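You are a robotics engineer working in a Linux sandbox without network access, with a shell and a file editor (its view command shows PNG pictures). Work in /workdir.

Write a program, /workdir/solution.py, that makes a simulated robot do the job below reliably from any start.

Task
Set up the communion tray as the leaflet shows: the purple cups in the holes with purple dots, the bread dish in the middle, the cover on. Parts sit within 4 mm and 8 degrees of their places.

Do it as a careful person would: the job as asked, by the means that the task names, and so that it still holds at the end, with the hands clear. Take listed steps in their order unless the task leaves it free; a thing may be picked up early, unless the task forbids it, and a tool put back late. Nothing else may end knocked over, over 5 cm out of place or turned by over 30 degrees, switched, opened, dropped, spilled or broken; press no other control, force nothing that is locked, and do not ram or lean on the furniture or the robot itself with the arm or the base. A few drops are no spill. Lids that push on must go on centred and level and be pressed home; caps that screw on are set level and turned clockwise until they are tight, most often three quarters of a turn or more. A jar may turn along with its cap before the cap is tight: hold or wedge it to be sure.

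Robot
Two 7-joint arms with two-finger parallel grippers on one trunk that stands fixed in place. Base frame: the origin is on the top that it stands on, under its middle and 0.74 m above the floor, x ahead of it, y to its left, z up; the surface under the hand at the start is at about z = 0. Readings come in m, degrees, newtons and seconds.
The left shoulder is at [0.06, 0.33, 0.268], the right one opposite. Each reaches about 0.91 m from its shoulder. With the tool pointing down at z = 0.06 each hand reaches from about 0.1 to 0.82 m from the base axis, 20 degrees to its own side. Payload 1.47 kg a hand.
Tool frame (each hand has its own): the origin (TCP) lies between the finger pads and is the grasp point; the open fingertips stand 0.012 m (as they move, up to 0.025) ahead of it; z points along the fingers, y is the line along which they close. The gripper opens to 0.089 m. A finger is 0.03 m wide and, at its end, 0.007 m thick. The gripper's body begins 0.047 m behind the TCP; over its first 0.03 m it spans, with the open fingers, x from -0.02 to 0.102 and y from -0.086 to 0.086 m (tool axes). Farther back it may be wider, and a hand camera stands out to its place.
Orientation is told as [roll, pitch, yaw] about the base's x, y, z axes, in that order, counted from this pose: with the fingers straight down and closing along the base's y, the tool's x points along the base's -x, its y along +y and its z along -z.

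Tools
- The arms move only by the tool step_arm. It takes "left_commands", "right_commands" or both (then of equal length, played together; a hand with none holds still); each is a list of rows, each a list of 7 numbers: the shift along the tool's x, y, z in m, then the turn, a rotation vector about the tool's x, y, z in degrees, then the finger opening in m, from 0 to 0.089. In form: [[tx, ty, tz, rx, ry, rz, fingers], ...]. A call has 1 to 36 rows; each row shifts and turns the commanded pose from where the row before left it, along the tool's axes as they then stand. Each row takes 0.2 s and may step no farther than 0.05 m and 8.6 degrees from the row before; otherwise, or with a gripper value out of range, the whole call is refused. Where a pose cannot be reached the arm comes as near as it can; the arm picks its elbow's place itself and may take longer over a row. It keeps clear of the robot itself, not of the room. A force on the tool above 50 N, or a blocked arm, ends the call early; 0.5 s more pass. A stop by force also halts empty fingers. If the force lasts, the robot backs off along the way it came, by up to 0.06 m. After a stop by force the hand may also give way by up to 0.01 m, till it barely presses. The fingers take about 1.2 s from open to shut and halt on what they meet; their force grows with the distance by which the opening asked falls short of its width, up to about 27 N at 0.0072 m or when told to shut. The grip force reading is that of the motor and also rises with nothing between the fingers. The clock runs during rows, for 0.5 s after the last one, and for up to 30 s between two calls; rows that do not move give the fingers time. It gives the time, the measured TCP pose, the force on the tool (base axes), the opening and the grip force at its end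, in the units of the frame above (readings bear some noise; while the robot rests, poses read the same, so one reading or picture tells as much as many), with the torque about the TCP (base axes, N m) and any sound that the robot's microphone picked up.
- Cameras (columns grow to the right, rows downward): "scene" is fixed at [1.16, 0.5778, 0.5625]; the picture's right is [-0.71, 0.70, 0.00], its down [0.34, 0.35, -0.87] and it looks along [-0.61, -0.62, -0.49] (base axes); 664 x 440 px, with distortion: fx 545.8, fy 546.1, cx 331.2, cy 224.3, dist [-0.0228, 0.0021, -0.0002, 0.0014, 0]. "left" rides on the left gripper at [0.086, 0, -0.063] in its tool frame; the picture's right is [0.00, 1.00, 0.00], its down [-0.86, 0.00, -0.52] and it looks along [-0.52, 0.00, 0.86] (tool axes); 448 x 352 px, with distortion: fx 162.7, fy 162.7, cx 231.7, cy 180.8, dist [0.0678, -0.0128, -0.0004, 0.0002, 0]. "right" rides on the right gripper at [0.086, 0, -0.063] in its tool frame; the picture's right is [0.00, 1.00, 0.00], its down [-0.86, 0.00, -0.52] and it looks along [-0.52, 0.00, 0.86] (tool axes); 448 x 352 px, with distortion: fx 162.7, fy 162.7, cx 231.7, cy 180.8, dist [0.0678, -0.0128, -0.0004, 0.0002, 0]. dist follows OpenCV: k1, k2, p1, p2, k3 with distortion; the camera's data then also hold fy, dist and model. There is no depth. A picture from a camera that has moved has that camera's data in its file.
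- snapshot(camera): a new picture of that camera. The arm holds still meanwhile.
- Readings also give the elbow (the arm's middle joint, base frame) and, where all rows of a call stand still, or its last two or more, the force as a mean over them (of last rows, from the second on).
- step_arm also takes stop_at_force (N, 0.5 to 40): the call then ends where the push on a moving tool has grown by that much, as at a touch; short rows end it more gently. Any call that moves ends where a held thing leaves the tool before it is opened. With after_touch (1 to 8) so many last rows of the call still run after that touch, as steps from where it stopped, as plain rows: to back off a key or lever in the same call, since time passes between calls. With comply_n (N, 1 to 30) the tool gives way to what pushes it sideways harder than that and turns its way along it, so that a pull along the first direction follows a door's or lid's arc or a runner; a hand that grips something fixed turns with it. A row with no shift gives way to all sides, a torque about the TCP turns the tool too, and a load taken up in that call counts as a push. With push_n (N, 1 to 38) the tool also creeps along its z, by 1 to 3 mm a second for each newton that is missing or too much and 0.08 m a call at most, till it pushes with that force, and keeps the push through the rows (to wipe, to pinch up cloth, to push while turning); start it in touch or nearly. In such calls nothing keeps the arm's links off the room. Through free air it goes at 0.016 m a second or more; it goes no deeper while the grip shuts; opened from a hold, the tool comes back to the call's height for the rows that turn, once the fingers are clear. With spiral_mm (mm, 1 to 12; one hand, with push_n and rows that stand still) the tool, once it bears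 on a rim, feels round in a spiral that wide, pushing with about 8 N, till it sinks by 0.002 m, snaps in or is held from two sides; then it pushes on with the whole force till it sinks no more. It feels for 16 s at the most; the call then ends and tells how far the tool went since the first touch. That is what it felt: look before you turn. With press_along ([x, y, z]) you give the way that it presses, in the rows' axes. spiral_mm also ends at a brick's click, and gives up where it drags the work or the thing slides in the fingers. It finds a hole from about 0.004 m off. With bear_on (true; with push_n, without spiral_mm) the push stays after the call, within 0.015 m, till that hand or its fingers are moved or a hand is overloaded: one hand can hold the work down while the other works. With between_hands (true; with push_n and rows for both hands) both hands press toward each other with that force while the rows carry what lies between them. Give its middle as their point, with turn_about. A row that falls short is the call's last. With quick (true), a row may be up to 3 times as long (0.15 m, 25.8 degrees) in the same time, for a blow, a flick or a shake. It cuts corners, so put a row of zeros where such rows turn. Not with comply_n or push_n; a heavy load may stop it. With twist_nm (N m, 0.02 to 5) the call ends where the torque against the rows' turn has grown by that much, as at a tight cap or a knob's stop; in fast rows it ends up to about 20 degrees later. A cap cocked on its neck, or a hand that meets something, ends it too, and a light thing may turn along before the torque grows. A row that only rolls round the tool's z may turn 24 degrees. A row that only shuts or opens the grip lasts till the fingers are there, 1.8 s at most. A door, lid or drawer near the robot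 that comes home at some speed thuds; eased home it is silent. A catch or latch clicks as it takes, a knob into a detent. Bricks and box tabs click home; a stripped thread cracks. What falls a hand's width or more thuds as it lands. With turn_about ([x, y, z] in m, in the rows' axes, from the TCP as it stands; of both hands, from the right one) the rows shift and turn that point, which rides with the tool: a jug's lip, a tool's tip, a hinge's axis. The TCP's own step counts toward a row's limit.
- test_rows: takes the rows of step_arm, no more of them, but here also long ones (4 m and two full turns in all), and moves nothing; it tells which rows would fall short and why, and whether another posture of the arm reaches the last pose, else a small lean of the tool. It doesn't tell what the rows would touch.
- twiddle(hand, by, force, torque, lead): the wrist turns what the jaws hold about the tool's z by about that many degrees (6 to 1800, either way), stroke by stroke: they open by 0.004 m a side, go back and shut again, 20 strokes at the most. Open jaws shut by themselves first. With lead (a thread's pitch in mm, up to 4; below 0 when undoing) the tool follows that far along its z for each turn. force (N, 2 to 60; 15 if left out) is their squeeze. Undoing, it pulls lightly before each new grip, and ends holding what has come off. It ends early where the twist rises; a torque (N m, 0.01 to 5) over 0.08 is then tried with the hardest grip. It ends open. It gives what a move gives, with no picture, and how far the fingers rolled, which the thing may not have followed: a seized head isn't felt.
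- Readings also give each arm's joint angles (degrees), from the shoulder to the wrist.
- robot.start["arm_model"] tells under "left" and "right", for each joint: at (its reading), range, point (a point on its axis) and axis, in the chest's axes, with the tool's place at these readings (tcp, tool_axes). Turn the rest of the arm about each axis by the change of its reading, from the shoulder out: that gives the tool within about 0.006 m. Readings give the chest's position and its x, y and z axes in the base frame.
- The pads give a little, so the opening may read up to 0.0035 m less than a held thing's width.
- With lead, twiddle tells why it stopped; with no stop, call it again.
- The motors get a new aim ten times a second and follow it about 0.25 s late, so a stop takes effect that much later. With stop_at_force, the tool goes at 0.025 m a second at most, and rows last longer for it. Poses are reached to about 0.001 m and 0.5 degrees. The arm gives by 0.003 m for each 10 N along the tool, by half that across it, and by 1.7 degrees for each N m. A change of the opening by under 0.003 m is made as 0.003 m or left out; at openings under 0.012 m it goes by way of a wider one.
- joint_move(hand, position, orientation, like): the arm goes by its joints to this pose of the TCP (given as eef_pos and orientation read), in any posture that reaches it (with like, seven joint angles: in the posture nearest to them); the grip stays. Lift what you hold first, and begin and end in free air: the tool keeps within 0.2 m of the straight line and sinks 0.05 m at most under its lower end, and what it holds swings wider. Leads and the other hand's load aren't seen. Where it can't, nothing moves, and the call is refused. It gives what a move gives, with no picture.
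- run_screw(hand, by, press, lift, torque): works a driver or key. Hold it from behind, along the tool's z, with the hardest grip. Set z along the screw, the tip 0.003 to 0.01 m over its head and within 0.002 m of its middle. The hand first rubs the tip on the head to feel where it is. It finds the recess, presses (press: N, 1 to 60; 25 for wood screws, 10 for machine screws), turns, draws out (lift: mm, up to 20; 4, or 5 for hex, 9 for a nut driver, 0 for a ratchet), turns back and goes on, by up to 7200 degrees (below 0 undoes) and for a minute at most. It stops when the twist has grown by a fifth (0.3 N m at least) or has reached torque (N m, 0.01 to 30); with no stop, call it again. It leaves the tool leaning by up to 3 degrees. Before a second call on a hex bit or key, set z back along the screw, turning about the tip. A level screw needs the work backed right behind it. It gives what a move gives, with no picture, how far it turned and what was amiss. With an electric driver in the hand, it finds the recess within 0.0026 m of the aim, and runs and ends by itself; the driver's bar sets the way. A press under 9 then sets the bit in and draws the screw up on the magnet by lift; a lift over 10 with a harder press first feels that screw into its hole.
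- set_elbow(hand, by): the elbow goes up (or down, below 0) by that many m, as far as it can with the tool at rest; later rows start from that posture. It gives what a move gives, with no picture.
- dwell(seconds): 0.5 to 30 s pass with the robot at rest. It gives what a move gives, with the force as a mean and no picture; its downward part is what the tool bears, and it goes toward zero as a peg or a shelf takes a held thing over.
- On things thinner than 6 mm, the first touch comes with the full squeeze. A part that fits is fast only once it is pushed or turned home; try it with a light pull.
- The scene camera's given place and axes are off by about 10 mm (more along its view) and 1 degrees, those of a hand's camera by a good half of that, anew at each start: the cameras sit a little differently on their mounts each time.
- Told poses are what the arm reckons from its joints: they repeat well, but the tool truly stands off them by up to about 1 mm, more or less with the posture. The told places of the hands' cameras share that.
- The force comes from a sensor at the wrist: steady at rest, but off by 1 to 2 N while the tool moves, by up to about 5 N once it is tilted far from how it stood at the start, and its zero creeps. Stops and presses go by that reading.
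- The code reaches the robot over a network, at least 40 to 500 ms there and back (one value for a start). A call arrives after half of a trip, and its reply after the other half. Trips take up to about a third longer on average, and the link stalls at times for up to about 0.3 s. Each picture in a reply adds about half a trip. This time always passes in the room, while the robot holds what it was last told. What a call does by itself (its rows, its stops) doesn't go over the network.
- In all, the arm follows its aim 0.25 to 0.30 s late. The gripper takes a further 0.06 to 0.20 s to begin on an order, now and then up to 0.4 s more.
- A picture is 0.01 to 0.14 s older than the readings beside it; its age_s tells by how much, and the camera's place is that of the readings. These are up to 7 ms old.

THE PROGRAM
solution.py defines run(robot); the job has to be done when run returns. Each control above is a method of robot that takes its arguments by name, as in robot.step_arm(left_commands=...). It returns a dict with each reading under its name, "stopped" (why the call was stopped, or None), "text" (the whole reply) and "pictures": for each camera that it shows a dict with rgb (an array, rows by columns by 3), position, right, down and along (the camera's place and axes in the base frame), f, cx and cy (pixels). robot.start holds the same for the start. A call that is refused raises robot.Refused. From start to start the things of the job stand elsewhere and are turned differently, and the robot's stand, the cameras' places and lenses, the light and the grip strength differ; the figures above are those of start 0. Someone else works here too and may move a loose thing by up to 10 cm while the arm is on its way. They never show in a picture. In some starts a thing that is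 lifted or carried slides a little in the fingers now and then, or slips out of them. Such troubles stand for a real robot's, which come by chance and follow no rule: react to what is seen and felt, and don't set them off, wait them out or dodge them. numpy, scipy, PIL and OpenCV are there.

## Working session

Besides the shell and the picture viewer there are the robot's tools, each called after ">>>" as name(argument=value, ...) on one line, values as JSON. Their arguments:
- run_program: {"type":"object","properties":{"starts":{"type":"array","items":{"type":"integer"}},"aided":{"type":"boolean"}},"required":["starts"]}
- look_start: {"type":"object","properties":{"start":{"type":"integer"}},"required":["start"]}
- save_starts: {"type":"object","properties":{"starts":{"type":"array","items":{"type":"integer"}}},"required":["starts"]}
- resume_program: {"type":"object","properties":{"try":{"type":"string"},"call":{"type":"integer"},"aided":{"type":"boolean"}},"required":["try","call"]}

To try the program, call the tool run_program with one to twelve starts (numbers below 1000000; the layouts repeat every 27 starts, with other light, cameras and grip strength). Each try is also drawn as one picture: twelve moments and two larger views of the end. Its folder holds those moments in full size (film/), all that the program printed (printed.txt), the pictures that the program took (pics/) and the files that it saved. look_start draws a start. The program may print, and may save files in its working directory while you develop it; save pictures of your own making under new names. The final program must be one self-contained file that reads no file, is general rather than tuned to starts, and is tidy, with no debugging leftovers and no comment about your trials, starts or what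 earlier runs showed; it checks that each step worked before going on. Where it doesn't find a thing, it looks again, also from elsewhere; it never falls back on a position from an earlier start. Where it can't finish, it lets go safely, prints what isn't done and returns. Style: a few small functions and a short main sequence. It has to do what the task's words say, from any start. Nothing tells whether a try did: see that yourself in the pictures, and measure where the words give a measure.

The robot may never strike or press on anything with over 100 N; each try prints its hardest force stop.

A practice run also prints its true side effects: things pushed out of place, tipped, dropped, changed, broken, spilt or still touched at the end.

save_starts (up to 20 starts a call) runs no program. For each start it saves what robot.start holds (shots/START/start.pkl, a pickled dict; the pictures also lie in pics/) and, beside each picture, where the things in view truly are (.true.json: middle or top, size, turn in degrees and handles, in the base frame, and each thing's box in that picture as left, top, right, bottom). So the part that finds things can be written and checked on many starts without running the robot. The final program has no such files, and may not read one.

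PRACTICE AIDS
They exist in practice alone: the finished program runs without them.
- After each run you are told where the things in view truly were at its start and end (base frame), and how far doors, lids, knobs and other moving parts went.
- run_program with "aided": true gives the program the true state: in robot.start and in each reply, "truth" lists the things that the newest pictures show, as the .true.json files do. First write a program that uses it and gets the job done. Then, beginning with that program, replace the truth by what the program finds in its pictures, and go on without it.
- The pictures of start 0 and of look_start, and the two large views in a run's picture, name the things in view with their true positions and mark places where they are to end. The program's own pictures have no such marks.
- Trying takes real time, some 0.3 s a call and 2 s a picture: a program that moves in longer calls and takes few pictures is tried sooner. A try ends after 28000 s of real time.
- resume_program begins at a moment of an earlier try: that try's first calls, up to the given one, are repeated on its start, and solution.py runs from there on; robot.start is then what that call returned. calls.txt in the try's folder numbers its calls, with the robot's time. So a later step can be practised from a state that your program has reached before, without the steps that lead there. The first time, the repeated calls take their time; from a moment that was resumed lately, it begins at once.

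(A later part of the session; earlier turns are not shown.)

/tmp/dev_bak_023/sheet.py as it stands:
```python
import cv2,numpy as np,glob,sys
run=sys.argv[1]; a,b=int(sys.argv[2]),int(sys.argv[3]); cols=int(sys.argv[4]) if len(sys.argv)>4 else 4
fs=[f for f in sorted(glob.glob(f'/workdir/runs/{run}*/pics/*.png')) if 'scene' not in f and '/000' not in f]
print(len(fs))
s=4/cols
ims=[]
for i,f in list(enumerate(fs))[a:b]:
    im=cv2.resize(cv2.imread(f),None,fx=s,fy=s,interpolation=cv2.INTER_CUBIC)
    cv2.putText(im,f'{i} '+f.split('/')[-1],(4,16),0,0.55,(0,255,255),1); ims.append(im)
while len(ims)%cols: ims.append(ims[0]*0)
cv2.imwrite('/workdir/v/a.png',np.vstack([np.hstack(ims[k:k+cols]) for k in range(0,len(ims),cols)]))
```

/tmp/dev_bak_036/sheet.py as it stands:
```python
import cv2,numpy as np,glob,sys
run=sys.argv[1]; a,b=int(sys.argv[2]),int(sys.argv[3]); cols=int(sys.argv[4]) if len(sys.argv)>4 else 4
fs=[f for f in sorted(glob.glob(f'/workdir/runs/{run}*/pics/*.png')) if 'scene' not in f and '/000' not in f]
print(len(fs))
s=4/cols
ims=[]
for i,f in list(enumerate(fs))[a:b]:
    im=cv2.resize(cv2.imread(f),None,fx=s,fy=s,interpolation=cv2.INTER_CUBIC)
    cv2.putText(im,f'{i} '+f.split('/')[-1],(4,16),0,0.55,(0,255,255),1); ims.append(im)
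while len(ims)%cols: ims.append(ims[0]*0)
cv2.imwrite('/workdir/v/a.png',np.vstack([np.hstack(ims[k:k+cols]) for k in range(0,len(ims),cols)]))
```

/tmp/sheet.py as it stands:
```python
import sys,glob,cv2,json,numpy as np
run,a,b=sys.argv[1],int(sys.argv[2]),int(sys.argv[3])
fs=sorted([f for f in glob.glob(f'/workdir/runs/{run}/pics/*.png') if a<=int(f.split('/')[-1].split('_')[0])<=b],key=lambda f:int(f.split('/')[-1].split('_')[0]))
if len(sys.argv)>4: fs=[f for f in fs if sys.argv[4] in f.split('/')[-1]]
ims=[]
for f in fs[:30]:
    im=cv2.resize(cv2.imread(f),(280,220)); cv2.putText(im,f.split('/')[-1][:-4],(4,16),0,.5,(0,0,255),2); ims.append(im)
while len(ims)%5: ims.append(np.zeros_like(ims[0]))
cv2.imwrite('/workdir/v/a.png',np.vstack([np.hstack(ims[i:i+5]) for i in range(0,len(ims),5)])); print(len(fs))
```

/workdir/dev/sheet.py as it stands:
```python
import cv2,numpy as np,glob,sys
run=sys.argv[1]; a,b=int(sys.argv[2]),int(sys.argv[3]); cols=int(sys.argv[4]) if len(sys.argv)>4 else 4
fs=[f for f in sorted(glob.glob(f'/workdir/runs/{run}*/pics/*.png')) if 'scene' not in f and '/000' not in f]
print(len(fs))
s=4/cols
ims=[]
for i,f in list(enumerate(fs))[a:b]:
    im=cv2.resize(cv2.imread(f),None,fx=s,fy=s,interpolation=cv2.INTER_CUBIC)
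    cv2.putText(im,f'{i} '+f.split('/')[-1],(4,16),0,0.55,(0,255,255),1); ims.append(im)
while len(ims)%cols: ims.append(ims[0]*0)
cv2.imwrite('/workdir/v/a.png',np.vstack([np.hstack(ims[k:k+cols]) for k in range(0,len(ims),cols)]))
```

View /workdir/v/a1.png

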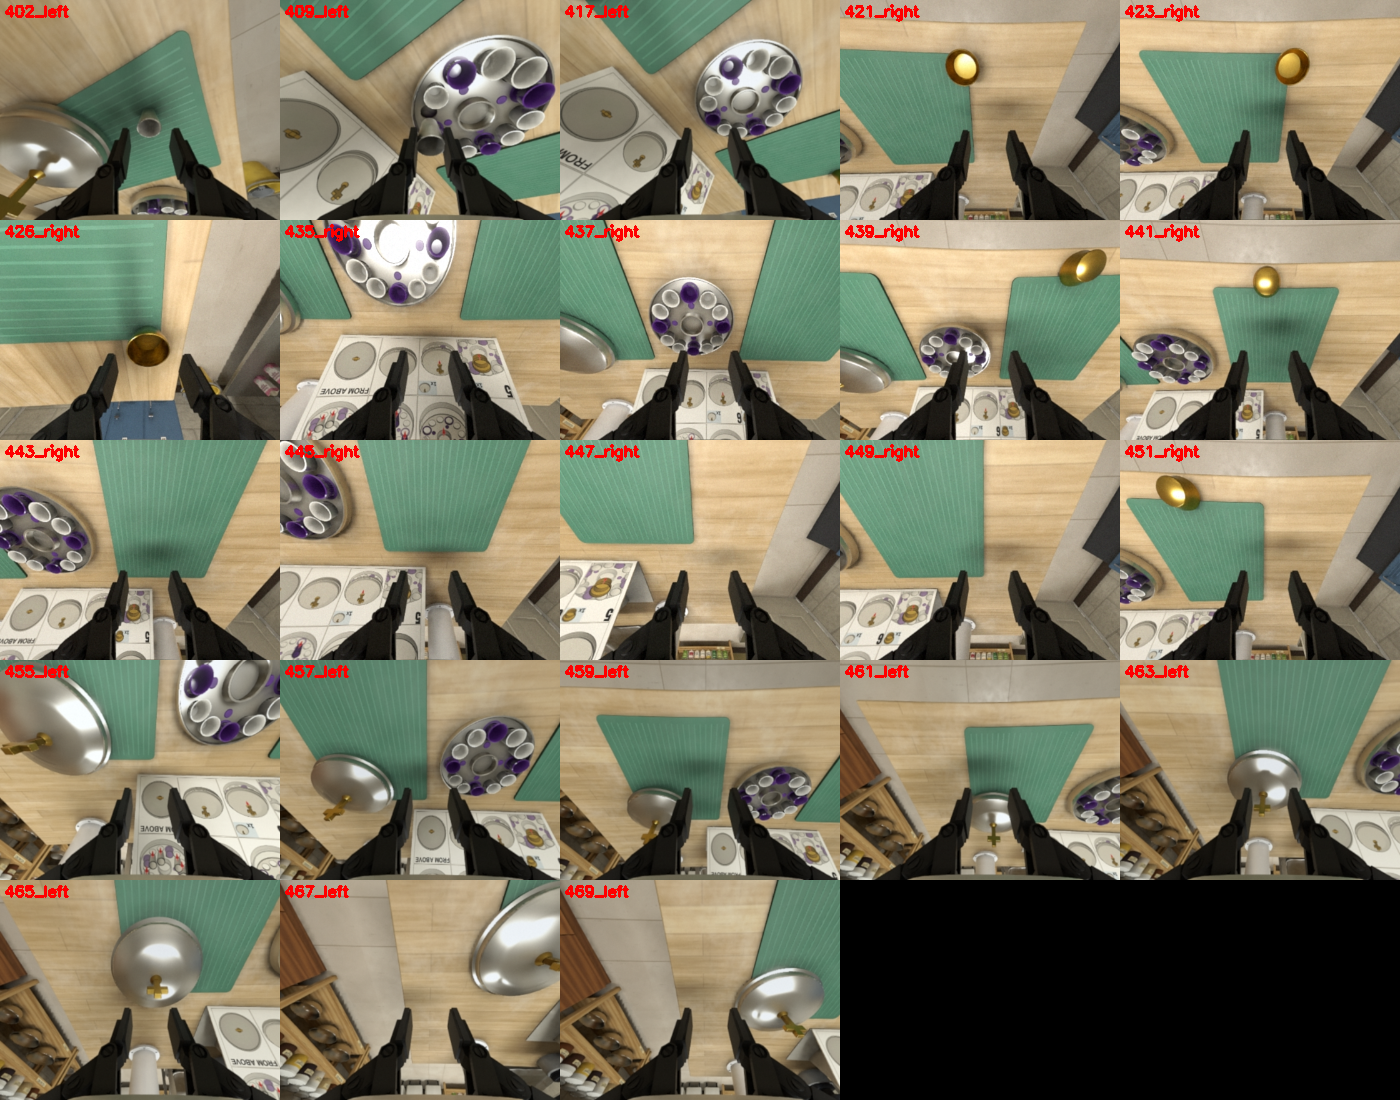

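View /workdir/v/a2.png

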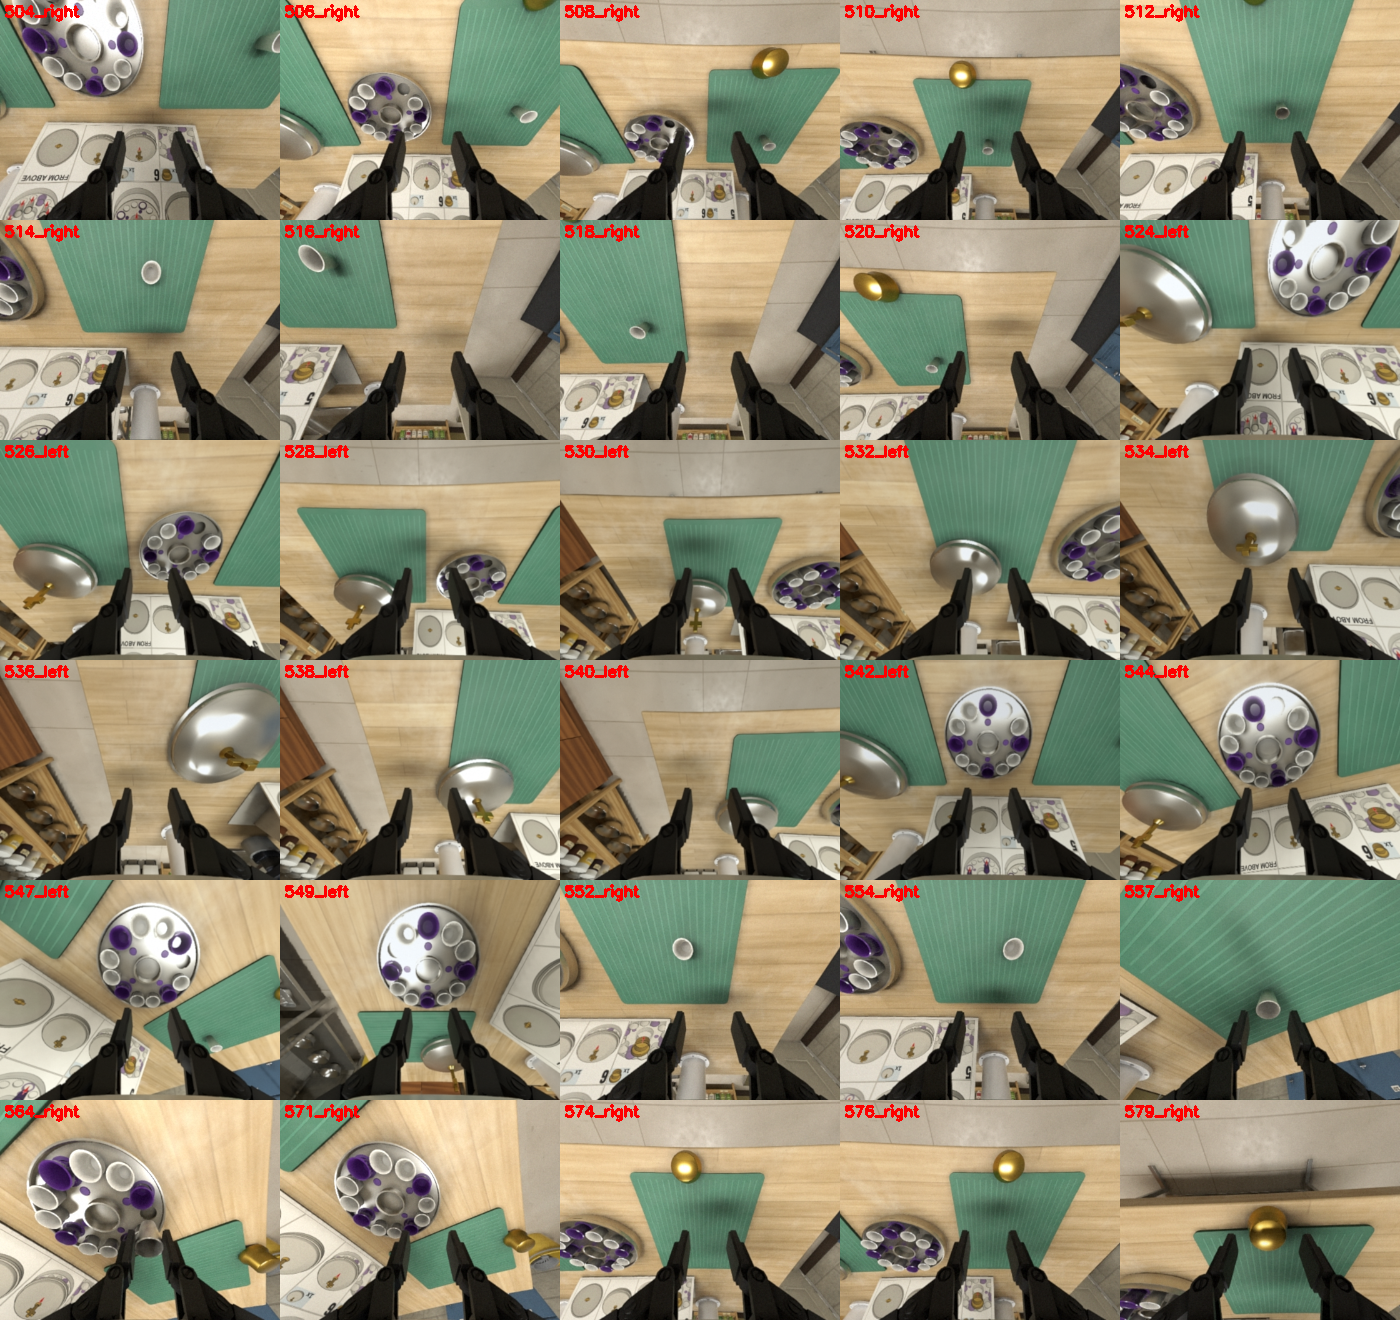

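```bash
cd /workdir; python3 /tmp/sheet.py 071_start3045 470 504; cp v/a.png v/a1.png; sed -n '395,470p' runs/071_start3045/calls.txt | tr '\n' ';'; cat dev/s2_vis.py
```

```text
9
395 520.8 s snapshot;396 523.4 s step_arm;397 523.5 s snapshot;398 525.2 s step_arm;399 525.3 s snapshot;400 526.7 s step_arm;401 526.8 s snapshot;402 528.5 s step_arm;403 528.7 s snapshot;404 531.1 s step_arm;405 531.2 s snapshot;406 532.7 s step_arm;407 532.9 s snapshot;408 542.8 s step_arm;409 545.5 s step_arm;410 545.6 s snapshot;411 547.2 s step_arm;412 547.3 s snapshot;413 549.4 s step_arm;414 549.6 s snapshot;415 551.5 s step_arm;416 551.6 s snapshot;417 554.0 s step_arm;418 554.1 s snapshot;419 555.4 s step_arm;420 555.5 s snapshot;421 558.1 s step_arm;422 558.2 s snapshot;423 560.6 s step_arm;424 560.7 s snapshot;425 562.3 s step_arm;426 562.4 s snapshot;427 574.3 s step_arm;428 574.5 s snapshot;429 576.0 s step_arm;430 576.2 s snapshot;431 578.7 s step_arm;432 578.9 s snapshot;433 583.2 s step_arm;434 583.3 s snapshot;435 587.9 s step_arm;436 591.9 s step_arm;437 592.0 s snapshot;438 593.9 s step_arm;439 594.1 s snapshot;440 597.7 s step_arm;441 599.3 s joint_move;442 600.4 s step_arm;443 600.5 s snapshot;444 601.5 s step_arm;445 603.8 s step_arm;446 605.8 s step_arm;447 606.9 s step_arm;448 609.4 s step_arm;449 610.2 s step_arm;450 611.3 s step_arm;451 612.9 s step_arm;452 614.6 s step_arm;453 615.8 s step_arm;454 616.6 s step_arm;455 617.5 s step_arm;456 621.4 s step_arm;457 621.5 s snapshot;458 623.1 s step_arm;459 623.2 s snapshot;460 624.5 s step_arm;461 624.6 s snapshot;462 626.4 s step_arm;463 626.5 s snapshot;464 628.2 s step_arm;465 628.3 s snapshot;466 630.0 s step_arm;467 630.1 s snapshot;468 632.7 s step_arm;469 632.8 s snapshot;470 635.2 s step_arm;

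# ---------------------------------------------------------------- pictures

def told_axes(picture):
    return np.column_stack([picture["right"], picture["down"], picture["along"]])


def sample(image, uv):
    flat = np.clip(uv, -9, 9999).reshape(-1, 2).astype(np.float32)
    padded = np.zeros((len(flat) // 512 * 512 + 512, 2), np.float32)
    padded[:len(flat)] = flat
    out = cv2.remap(image, padded.reshape(-1, 512, 2), None, cv2.INTER_LINEAR, borderMode=cv2.BORDER_REPLICATE)
    return out.reshape(len(padded), -1)[:len(flat)].reshape(*uv.shape[:-1], *image.shape[2:])


def edge_directions(tone):
    """Per pixel the doubled angle of the gradient as a vector, of length near 1 on a clear edge."""
    gx, gy = (cv2.Sobel(tone, cv2.CV_32F, dx, 1 - dx, scale=0.125) for dx in (1, 0))
    xx, yy, xy = (np.einsum("...i,...i", a, b) for a, b in ((gx, gx), (gy, gy), (gx, gy)))
    return np.dstack([xx - yy, 2 * xy]) / (xx + yy + 0.035 ** 2)[..., None]


def doubled(normal):
    x, y = normal[..., 0], normal[..., 1]
    return np.stack([x * x - y * y, 2 * x * y], -1)


class View:
    """One picture of a hand's camera. The mount is the camera's offset from the TCP and its twist."""

    def __init__(self, arm, picture):
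        self.arm, self.picture = arm, picture
        self.tcp, self.tool, self.gap, self.told = arm.pos, arm.axes, arm.gap, told_axes(picture)
        rgb = picture["rgb"].astype(np.float32)
        self.tone = cv2.GaussianBlur(np.log(rgb + 30), (0, 0), 0.7)
        self.grain = edge_directions(self.tone)
        soft = np.log(cv2.GaussianBlur(rgb, (0, 0), 1.0) + 8)
        self.hue = np.dstack([soft[..., 0] - soft[..., 1], soft[..., 2] - soft[..., 1]])
        self.place(arm.mount)

    def place(self, mount):
        self.eye, self.axes = self.tcp + self.told @ mount[:3], self.told @ spin(mount[3:])

    def project(self, points):
        local = (points - self.eye) @ self.axes
        depth = np.maximum(local[..., 2], 1e-3)
        x, y = local[..., 0] / depth, local[..., 1] / depth
        p = self.picture
        k1, k2, p1, p2 = p["dist"][:4]
        r2 = np.minimum(x * x + y * y, 4)
        gain = 1 + k1 * r2 + k2 * r2 * r2
        return np.stack([p["f"] * (x * gain + 2 * p1 * x * y + p2 * (r2 + 2 * x * x)) + p["cx"],
                         p["fy"] * (y * gain + 2 * p2 * x * y + p1 * (r2 + 2 * y * y)) + p["cy"]], -1)

    def shows(self, points, uv):
        """Which points lie in the picture and not behind the fingers."""
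        rows, columns = self.tone.shape[:2]
        inside = (uv[..., 0] > 3) & (uv[..., 0] < columns - 4) & (uv[..., 1] > 3) & (uv[..., 1] < rows - 60)
        eye, ray = (self.eye - self.tcp) @ self.tool, (points - self.eye) @ self.tool
        share = np.minimum((eye[0] - 0.015) / np.maximum(-ray[..., 0], 1e-6), 1)
        crossing = eye + share[..., None] * ray
        beside = np.abs(crossing[..., 1]) > self.gap / 2 * np.where(ray[..., 2] < 0.11, 1, 0.6) - 0.001
        return inside & ~((share < 1) & (crossing[..., 2] < 0.028) & beside)

    def trace(self, part, lines):
        """Pixels, normals and weights of a part's outline; the weight is zero where it is out of sight."""
        points, tangents = part.point(lines[:, 0]), lines[:, 1] @ part.axes.T
        uv = self.project(points)
        along = unit(self.project(points + 1e-4 * tangents) - uv)
        foreshortening = length(np.cross(tangents, unit(points - self.eye)))
        return uv, along[:, ::-1] * [1, -1], foreshortening * self.shows(points, uv)

    def edges(self, part, reach):
        """Pairs the part's outline with the strongest edge within reach pixels across it."""
        lines = part.lines(self.eye)
        uv, normal, weight = self.trace(part, lines)
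        steps = np.arange(-reach - 0.5, reach + 0.6, 0.25)
        profile = sample(self.tone, uv[:, None] + steps[:, None] * normal[:, None])
        rise, steps = length(profile[:, 4:] - profile[:, :-4]), steps[2:-2]
        rise = ndimage.gaussian_filter1d(rise, 1.5, axis=1)
        peaks = rise * (rise == ndimage.maximum_filter1d(rise, 3, axis=1))
        peaks[:, [0, -1]] = 0
        best = (np.minimum(peaks, 0.25) * np.exp(-(steps / reach) ** 2)).argmax(1)
        weight = weight * np.clip(peaks[np.arange(len(uv)), best] / 0.05 - 0.4, 0, 1)
        return lines[:, 0], uv + steps[best, None] * normal, normal, weight


def support(views, part):
    """How well the pictures bear out the part's outline: near 0 for not at all, 1 at the best."""
    total, count = 0, 4
    for view in views:
        uv, normal, weight = view.trace(part, part.lines(view.eye))
        total += weight @ (sample(view.grain, uv) * doubled(normal)).sum(1)
        count += weight.sum()
    return total / count


def fit(views, part, slack, reaches=(4, 3, 2, 2, 1.5), frame=LEVEL, mount_slack=(0,) * 6):
    """Moves the part onto the edges in the pictures. The slack is the likely shift and turn in the frame's axes."""
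    scale = np.r_[slack, mount_slack]
    free, arm = np.diag(scale)[scale > 0], views[0].arm
    mount, state = arm.mount, np.zeros(len(free))

    def posed(state):
        change = state @ free
        if any(mount_slack):
            arm.mount = mount + change[7:]
            for view in views:
                view.place(arm.mount)
        return part.moved(frame @ change[:3], frame @ change[3:6])

    def misses(state):
        now = posed(state)
        return np.concatenate([((view.project(now.point(points)) - uv) * normal).sum(1) + (state @ free)[6]
                               for view, (points, uv, normal, _) in zip(views, pairs)])

    for reach in reaches:
        now = posed(state)
        pairs = [view.edges(now, reach) for view in views]
        miss, trust = misses(state), np.concatenate([pair[3] for pair in pairs])
        slopes = np.column_stack([misses(state + step) - miss for step in 0.01 * np.eye(len(free))]) / 0.01
        step = 0 * state
        for softness in (reach, reach / 2, reach / 3):
            weighted = slopes.T * trust / (1 + ((miss + slopes @ step) / softness) ** 2)
            step = -np.linalg.solve(weighted @ slopes + np.eye(len(free)), weighted @ miss + state)
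        state = state + step
    return posed(state)


def best_fit(views, starts, slack, reaches=(4, 3, 2, 2, 1.5), frame=LEVEL):
    return max((fit(views, start, slack, reaches, frame) for start in starts), key=lambda part: support(views, part))


def facing(views, part, count=4):
    """The views that show the part most nearly from above."""
    showing = [view for view in views if view.shows(part.middle, view.project(part.middle))]
    return sorted(showing, key=lambda view: apart(view.eye, part.middle))[:count] or views[:1]


def colour_at(views, points):
    """The colour that prevails at these points, or None where it is mixed or another."""
    red, blue = np.vstack([sample(view.hue, view.project(points)) - view.arm.grey for view in views]).T
    if np.mean((red > 0.06) & (blue > 0.2)) > 0.4:
        return "purple"
    if np.mean((red - blue > 0.5) & (red > 0)) > 0.4:
        return "gold"
    if np.mean((np.abs(red - blue + 0.05) < 0.17) & (np.abs(red + blue) < 0.18)) > 0.55:
        return "white"


def colour_of(views, part):
    """The colour of a lying part's wall, of the cover's cross, or of a standing part's inside."""
    if part.tilt > 45 or part.kind is COVER:
        rings = [circle(part.kind.width / 5, -depth, 8) for depth in (0.007, 0.018, 0.029)]
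    else:
        rings = [circle(share * part.kind.width, 0, 12) for share in (0.13, 0.26, 0.38)]
    return colour_at(views, part.point(np.vstack(rings)[:, 0]))


def credit(views, part):
    """The support, lessened for a cover without its cross and for a cup that lies on a white part of the table."""
    if part.kind is COVER:
        return (support(views, part) + support(views, part.drawn_as(cross_outline))) / 2
    around = part.point(-0.7 * part.kind.foot * UP) + circle(part.kind.radius + 0.012, 0, 24)[:, 0]
    lying = part.tilt > 45 and part.middle[2] < 0.026
    return support(views, part) - 0.2 * (lying and colour_at(views, around) == "white")


# ---------------------------------------------------------------- searching

CELL, LAYER, PAD = 0.0015, 0.004, 90
AROUND = np.vstack([0 * UP, heading(np.arange(0, 360, 60))])


class Map:
    """The pictures of one hand, laid over each other on level planes above the table."""

    def __init__(self, views, around=None):
        centres, reach = (np.array([view.eye for view in views]), 0.22) if around is None else (around[None], 0.13)
        low = np.maximum(centres.min(0) - reach, [0.28, -0.7, 0])
        high = np.minimum(centres.max(0) + reach, [0.84, 0.7, 1])
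        self.grid = np.dstack(np.mgrid[low[0]:high[0]:CELL, low[1]:high[1]:CELL, 0:1][..., 0])
        self.views, self.layers, self.ticks = views, {}, (self.grid[:, 0, 0], self.grid[0, :, 1])

    def blend(self, height, field_of):
        """The mean over the views of a field with two channels, on a level plane."""
        total, count = np.zeros((2, *self.grid.shape[:2], 2), np.float32)
        for view in self.views:
            near = np.ix_(*(np.abs(axis - eye) < 0.22 for axis, eye in zip(self.ticks, view.eye)))
            points = self.grid[near] + height * UP
            uv = view.project(points)
            weight = (view.shows(points, uv) * unit(view.eye - points)[..., 2] ** 4)[..., None]
            total[near] += weight * field_of(view, uv)
            count[near] += weight
        return total / (count + 0.1)

    def layer(self, index):
        """The directions of the edges on one level plane."""
        if index not in self.layers:
            field = self.blend(index * LAYER, lambda view, uv: edge_directions(sample(view.tone, uv)))
            self.layers[index] = [np.pad(plane, PAD) for plane in cv2.split(cv2.GaussianBlur(field, (0, 0), 0.8))]
        return self.layers[index]

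    def match(self, guess):
        """How well the guess's outline, seen from above, suits the edges at each place."""
        lines = guess.lines(10 * UP)
        points, tangents = guess.point(lines[:, 0]), lines[:, 1] @ guess.axes.T
        cells, directions = np.round(points / [CELL, CELL, LAYER]).astype(int), doubled(tangents[:, :2] * [1, -1])
        rows, columns = self.grid.shape[:2]
        total = np.zeros((rows, columns), np.float32)
        for (i, j, layer), direction in zip(cells + [PAD, PAD, 0], directions / length(directions).sum()):
            for plane, share in zip(self.layer(layer), direction):
                cv2.scaleAdd(plane[i:i + rows, j:j + columns], share, total, total)
        return total

    def spot(self, guesses, count, region=True):
        """The guesses, put at the places where they suit best."""
        scores = np.array([self.match(guess) for guess in guesses])
        best = scores.max(0)
        peaks = np.argwhere((best == ndimage.maximum_filter(best, 9)) & (best > 0.1) & region)
        peaks = sorted(map(tuple, peaks), key=lambda peak: -best[peak])[:count]
        return [guesses[scores[:, i, j].argmax()].moved(self.grid[i, j]) for i, j in peaks]

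    def ranked(self, parts):
        """The parts fitted to the pictures, each with its support, the best first."""
        fitted = [fit(facing(self.views, part), part, part.slack) for part in parts]
        return sorted(((credit(facing(self.views, part), part), part) for part in fitted), key=lambda pair: -pair[0])

    def nearby(self, guesses, reach):
        """The guesses, which stand at one place, shifted to where they suit best within this reach."""
        place = guesses[0].pos
        return self.spot([guess.moved(-place * FLAT) for guess in guesses], 4, apart(self.grid, place) < reach)

    def variants(self, part):
        """Poses close to that of the part. The cover is also rocked and turned to bring its cross onto edges."""
        if part.kind is not COVER:
            return [part.rocked(0.004 * way) if part.kind is DISH else part.moved(0.003 * way) for way in AROUND]
        crosses = [part.drawn_as(cross_outline).moved(0, turn * part.axis) for turn in range(0, 180, 15)]
        return ([replace(part, axes=cross.axes).rocked(cross.pos - part.pos) for cross in self.nearby(crosses, 0.02)]
                + [part.moved(0, 5 * way) for way in AROUND] + [part.moved(up * part.axis) for up in (-0.007, 0.007)])

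    def polished(self, part, score=-1):
        """The best fit, with its support, that can be reached by small changes of the part's pose."""
        better = self.ranked(self.variants(part))[0]
        return self.polished(*better[::-1]) if score + 0.02 < better[0] < 0.7 else better

    def open_ground(self, tray):
        """Places on the bare table and on the mats, each with its distance from anything else."""
        hue = cv2.GaussianBlur(self.blend(MAT / 2, lambda view, uv: sample(view.hue, uv)), (0, 0), 2)
        seen = self.blend(MAT / 2, lambda view, uv: 1.0)[..., 0] > 0.7
        hue -= np.median(hue[seen & (np.abs(apart(self.grid, tray.pos) - 0.12) < 0.01)], 0)
        for height, ground in ((0, length(hue) < 0.1), (MAT, hue[..., 0] < -0.25)):
            margins = ndimage.distance_transform_edt(np.pad(ground & seen, 1))[1:-1:7, 1:-1:7] * CELL
            wide = margins > 0.025
            yield from zip(self.grid[::7, ::7][wide] + height * UP, margins[wide])
```

View /workdir/v/a1.png

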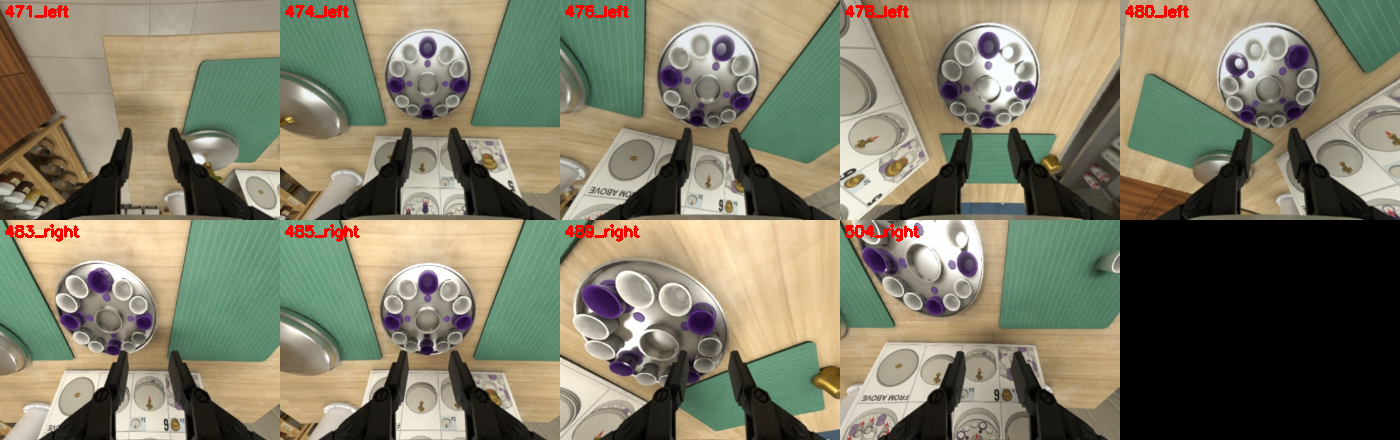

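```bash
cd /workdir; sed -n '632,660p' runs/071_start3045/calls.txt | tr '\n' ';'; cat > solution.py <<'E'
import numpy as np
def run(robot):
    s = robot.start
    print({k: s[k] for k in s if k.startswith('left_') and 'joint' not in k}, s.get('stopped'))
    T = {}
    for cam in ('left', 'right', 'scene'):
        for o in robot.snapshot(camera=cam)['truth']: T[o['name'], tuple(o['centre'])] = o
    for o in T.values():
        if any(k in o['name'] for k in ('cover', 'insert', 'n tray')): print(o)
    print([o['tilt'] for o in T.values() if 'n cup' in o['name']])
E
```

```text
632 885.6 s step_arm;633 885.8 s snapshot;634 887.1 s step_arm;635 887.2 s snapshot;636 891.1 s step_arm;637 892.0 s step_arm;638 892.1 s snapshot;639 893.1 s step_arm;640 896.0 s step_arm;641 897.6 s step_arm;642 899.1 s step_arm;643 904.4 s step_arm;644 905.4 s step_arm;645 905.5 s snapshot;646 906.8 s step_arm;647 907.6 s step_arm;648 909.0 s step_arm;649 910.3 s step_arm;650 915.8 s step_arm;651 917.1 s step_arm;652 918.8 s step_arm;653 920.1 s step_arm;654 921.2 s step_arm;655 922.1 s step_arm;656 925.1 s step_arm;657 925.2 s snapshot;658 926.6 s step_arm;659 926.7 s snapshot;660 932.6 s step_arm;
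```

>>> resume_program(try="071_start3045", call=688, aided=true)

```text
start 3045: the program ran to its end; ended at 976 s after 3 calls; force stops 0; side effects: communion cover is still touched; picture: runs/083_start3045/film.png
truly, at the start (base frame, m): communion tray middle [0.495, -0.025, 0.014], turned 171.0 degrees; cup insert middle [0.463, -0.298, 0.015], turned 90.0 degrees; communion cup middle [0.652, -0.322, 0.025], turned 148.0 degrees; communion cup middle [0.675, -0.24, 0.025], turned -176.0 degrees; communion cup middle [0.586, -0.466, 0.019], turned -76.0 degrees; communion cup middle [0.604, -0.38, 0.025], turned 5.0 degrees; communion cup middle [0.601, -0.198, 0.025], turned 90.0 degrees; communion cup middle [0.52, -0.429, 0.025], turned -47.0 degrees; communion cup middle [0.62, 0.345, 0.025], turned -80.0 degrees; communion cup middle [0.508, 0.157, 0.025], turned 48.0 degrees; communion cup middle [0.665, 0.205, 0.025], turned 90.0 degrees; communion cup middle [0.601, 0.138, 0.025], turned 90.0 degrees; communion cup middle [0.573, 0.212, 0.025], turned 109.0 degrees; communion cup middle [0.609, 0.296, 0.025], turned -92.0 degrees; bread dish middle [0.672, -0.43, 0.022], turned 87.0 degrees; tray cover middle [0.416, 0.303, 0.057], turned 91.0 degrees
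truly, at the end (base frame, m): communion tray middle [0.495, -0.025, 0.014], turned 171.0 degrees; tray cover middle [0.496, -0.021, 0.077], turned -90.0 degrees; leaflet middle [0.216, -0.061, 0.133], turned 90.0 degrees; drain board middle [0.525, 0.238, 0.003], turned 90.0 degrees; drain board middle [0.525, -0.298, 0.003], turned 90.0 degrees; brown carton left bottom flap middle [0.45, -0.51, -0.187], turned to 0.0 degrees (shut 90.0, open 0.0)
truly, parts that move: brown carton left bottom flap turns from 90 (shut) to 0 (open) degrees: 0 at the start, 0 to 0 on the way, 0 at the end
{'left_eef_pos': [0.4951, -0.0187, 0.1184], 'left_orientation': [-0.7, 4.8, 89.8], 'left_ft_force': [-1.6, -0.4, -1.3], 'left_torque': [0.09, 0.05, -0.06], 'left_finger_gap': 0.0096, 'left_finger_force': 21.9, 'left_elbow': [0.226, 0.2889, 0.5119]} stopped in row 4 (left hand): the force on the tool changed by as much as was asked; the commanded pose now lies on the row's line, as far along as the tool got
{'name': 'communion tray', 'centre': [0.495, -0.025, 0.014], 'size': [0.195, 0.195, 0.028], 'yaw': 171.0, 'tilt': 0, 'foot_top_z': [0.0, 0.028]}
{'name': 'cup insert', 'centre': [0.496, -0.024, 0.027], 'size': [0.186, 0.186, 0.019], 'yaw': 90.0, 'tilt': 0, 'foot_top_z': [0.018, 0.037]}
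{'name': 'tray cover', 'centre': [0.496, -0.021, 0.077], 'size': [0.205, 0.205, 0.104], 'yaw': -90.0, 'tilt': 2, 'foot_top_z': [0.02, 0.134]}
[0, 0, 0, 0, 0, 0, 0, 0, 0, 0, 0, 0]
```

>>> resume_program(try="071_start3045", call=729, aided=true)

```text
start 3045: the program ran to its end; ended at 1045 s after 3 calls; force stops 0; side effects: communion cover is still touched; picture: runs/084_start3045/film.png
truly, at the start (base frame, m): communion tray middle [0.495, -0.025, 0.014], turned 171.0 degrees; cup insert middle [0.463, -0.298, 0.015], turned 90.0 degrees; communion cup middle [0.652, -0.322, 0.025], turned 148.0 degrees; communion cup middle [0.675, -0.24, 0.025], turned -176.0 degrees; communion cup middle [0.586, -0.466, 0.019], turned -76.0 degrees; communion cup middle [0.604, -0.38, 0.025], turned 5.0 degrees; communion cup middle [0.601, -0.198, 0.025], turned 90.0 degrees; communion cup middle [0.52, -0.429, 0.025], turned -47.0 degrees; communion cup middle [0.62, 0.345, 0.025], turned -80.0 degrees; communion cup middle [0.508, 0.157, 0.025], turned 48.0 degrees; communion cup middle [0.665, 0.205, 0.025], turned 90.0 degrees; communion cup middle [0.601, 0.138, 0.025], turned 90.0 degrees; communion cup middle [0.573, 0.212, 0.025], turned 109.0 degrees; communion cup middle [0.609, 0.296, 0.025], turned -92.0 degrees; bread dish middle [0.672, -0.43, 0.022], turned 87.0 degrees; tray cover middle [0.416, 0.303, 0.057], turned 91.0 degrees
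truly, at the end (base frame, m): communion tray middle [0.495, -0.025, 0.014], turned 171.0 degrees; tray cover middle [0.495, -0.021, 0.077], turned -90.0 degrees; leaflet middle [0.216, -0.061, 0.133], turned 90.0 degrees; drain board middle [0.525, 0.238, 0.003], turned 90.0 degrees; drain board middle [0.525, -0.298, 0.003], turned 90.0 degrees; brown carton left bottom flap middle [0.45, -0.51, -0.187], turned to 0.0 degrees (shut 90.0, open 0.0)
truly, parts that move: brown carton left bottom flap turns from 90 (shut) to 0 (open) degrees: 0 at the start, 0 to 0 on the way, 0 at the end
{'left_eef_pos': [0.4946, -0.018, 0.1181], 'left_orientation': [-0.5, 5.1, 90.0], 'left_ft_force': [-0.7, -0.2, -1.3], 'left_torque': [0.06, 0.0, 0.0], 'left_finger_gap': 0.0096, 'left_finger_force': 21.5, 'left_elbow': [0.196, 0.2529, 0.5209]} stopped in row 5 (left hand): the force on the tool changed by as much as was asked; the commanded pose now lies on the row's line, as far along as the tool got
{'name': 'communion tray', 'centre': [0.495, -0.025, 0.014], 'size': [0.195, 0.195, 0.028], 'yaw': 171.0, 'tilt': 0, 'foot_top_z': [0.0, 0.028]}
{'name': 'cup insert', 'centre': [0.496, -0.024, 0.027], 'size': [0.186, 0.186, 0.019], 'yaw': 90.0, 'tilt': 0, 'foot_top_z': [0.018, 0.037]}
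{'name': 'tray cover', 'centre': [0.495, -0.021, 0.077], 'size': [0.205, 0.205, 0.104], 'yaw': -90.0, 'tilt': 2, 'foot_top_z': [0.021, 0.133]}
[0, 0]
```

>>> resume_program(try="071_start3045", call=769, aided=true)

```text
start 3045: the program ran to its end; ended at 1109 s after 3 calls; force stops 0; side effects: communion cover is still touched; picture: runs/085_start3045/film.png
truly, at the start (base frame, m): communion tray middle [0.495, -0.025, 0.014], turned 171.0 degrees; cup insert middle [0.463, -0.298, 0.015], turned 90.0 degrees; communion cup middle [0.652, -0.322, 0.025], turned 148.0 degrees; communion cup middle [0.675, -0.24, 0.025], turned -176.0 degrees; communion cup middle [0.586, -0.466, 0.019], turned -76.0 degrees; communion cup middle [0.604, -0.38, 0.025], turned 5.0 degrees; communion cup middle [0.601, -0.198, 0.025], turned 90.0 degrees; communion cup middle [0.52, -0.429, 0.025], turned -47.0 degrees; communion cup middle [0.62, 0.345, 0.025], turned -80.0 degrees; communion cup middle [0.508, 0.157, 0.025], turned 48.0 degrees; communion cup middle [0.665, 0.205, 0.025], turned 90.0 degrees; communion cup middle [0.601, 0.138, 0.025], turned 90.0 degrees; communion cup middle [0.573, 0.212, 0.025], turned 109.0 degrees; communion cup middle [0.609, 0.296, 0.025], turned -92.0 degrees; bread dish middle [0.672, -0.43, 0.022], turned 87.0 degrees; tray cover middle [0.416, 0.303, 0.057], turned 91.0 degrees
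truly, at the end (base frame, m): communion tray middle [0.495, -0.025, 0.014], turned 171.0 degrees; tray cover middle [0.495, -0.026, 0.073], turned -90.0 degrees; leaflet middle [0.216, -0.061, 0.133], turned 90.0 degrees; drain board middle [0.525, 0.238, 0.003], turned 90.0 degrees; drain board middle [0.525, -0.298, 0.003], turned 90.0 degrees; brown carton left bottom flap middle [0.45, -0.51, -0.187], turned to 0.0 degrees (shut 90.0, open 0.0)
truly, parts that move: brown carton left bottom flap turns from 90 (shut) to 0 (open) degrees: 0 at the start, 0 to 0 on the way, 0 at the end
{'left_eef_pos': [0.4941, -0.0238, 0.1145], 'left_orientation': [-0.4, 1.4, 89.8], 'left_ft_force': [-0.4, -0.5, -1.6], 'left_torque': [0.11, 0.01, -0.02], 'left_finger_gap': 0.0096, 'left_finger_force': 21.5, 'left_elbow': [0.214, 0.2579, 0.5119]} stopped in row 6 (left hand): the force on the tool changed by as much as was asked; the commanded pose now lies on the row's line, as far along as the tool got
{'name': 'communion tray', 'centre': [0.495, -0.025, 0.014], 'size': [0.195, 0.195, 0.028], 'yaw': 171.0, 'tilt': 0, 'foot_top_z': [0.0, 0.028]}
{'name': 'cup insert', 'centre': [0.496, -0.024, 0.027], 'size': [0.186, 0.186, 0.019], 'yaw': 90.0, 'tilt': 0, 'foot_top_z': [0.018, 0.037]}
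{'name': 'tray cover', 'centre': [0.494, -0.025, 0.073], 'size': [0.205, 0.205, 0.104], 'yaw': -90.0, 'tilt': 0, 'foot_top_z': [0.021, 0.125]}
{'name': 'tray cover', 'centre': [0.495, -0.025, 0.073], 'size': [0.205, 0.205, 0.104], 'yaw': -90.0, 'tilt': 0, 'foot_top_z': [0.021, 0.125]}
{'name': 'tray cover', 'centre': [0.495, -0.026, 0.073], 'size': [0.205, 0.205, 0.104], 'yaw': -90.0, 'tilt': 0, 'foot_top_z': [0.021, 0.125]}
[0, 0]
```

```bash
cd /workdir; cp /tmp/final_v4.py solution.py
```

```text
(no output)
```

```bash
cd /workdir; cat dev/hd.py; ls -t dev/u*.py | head -12; for f in $(grep -l -E 'covers.pkl|hover.pkl' dev/u*.py); do echo == $f; wc -l $f; done; python3 /tmp/sheet.py 071_start3045 680 840 left
```

```text
import sys; sys.path.insert(0,'/workdir/dev')
exec(''.join(open(f'/workdir/dev/{n}.py').read() for n in ('s1_geo','s2_vis','s3_arm','s4_job')))
from dv import *
def crop(v,p,half,zoom,gain=1):
    im=cv2.resize(np.clip(v.picture['rgb'][...,::-1]*float(gain),0,255).astype(np.uint8),None,fx=zoom,fy=zoom,interpolation=cv2.INTER_CUBIC)
    return cv2.getRectSubPix(im,(2*half*zoom,2*half*zoom),tuple(map(float,np.clip((v.project(p)+.5)*zoom,0,[448*zoom-1,352*zoom-1]))))
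def tru(v,name,near=None):
    T=[o for o in v.truth if name in o['name']]
    return min(T,key=lambda o:0 if near is None else length(o['centre']-near)) if T else None
def surveys(run):
    V,arms,T=load(run,globals()); G=[]
    for v in V:
        if abs(v.tcp[2]-.18)<.008:
            if G and G[-1][-1].arm is v.arm and v.call-G[-1][-1].call<8: G[-1].append(v)
            else: G.append([v])
    return [g for g in G if len(g)>=8]
def truths(g):
    T=[]
    for v in g:
        for o in v.truth:
            if any(k in o['name'] for k in('n cup','dish','cover')) and not any(o['name']==q['name'] and length(np.subtract(o['centre'],q['centre']))<.005 for q in T): T.append(o)
    return T
def centre(p): return p.point(UP*{'cup':-.019,'bread dish':-.016,'tray':-.014,'insert':.0065,'cover':-.042}[p.kind.name])
dev/u58.py
dev/u57.py
dev/under.py
dev/u56.py
dev/u55.py
dev/u54.py
dev/u53.py
dev/u52.py
dev/u51.py
dev/u50.py
dev/u49.py
dev/u48.py
== dev/u37.py
16 dev/u37.py
== dev/u38.py
26 dev/u38.py
== dev/u39.py
14 dev/u39.py
== dev/u40.py
10 dev/u40.py
== dev/u45.py
14 dev/u45.py
== dev/u46.py
7 dev/u46.py
== dev/u47.py
30 dev/u47.py
== dev/u48.py
28 dev/u48.py
== dev/u57.py
30 dev/u57.py
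47
```

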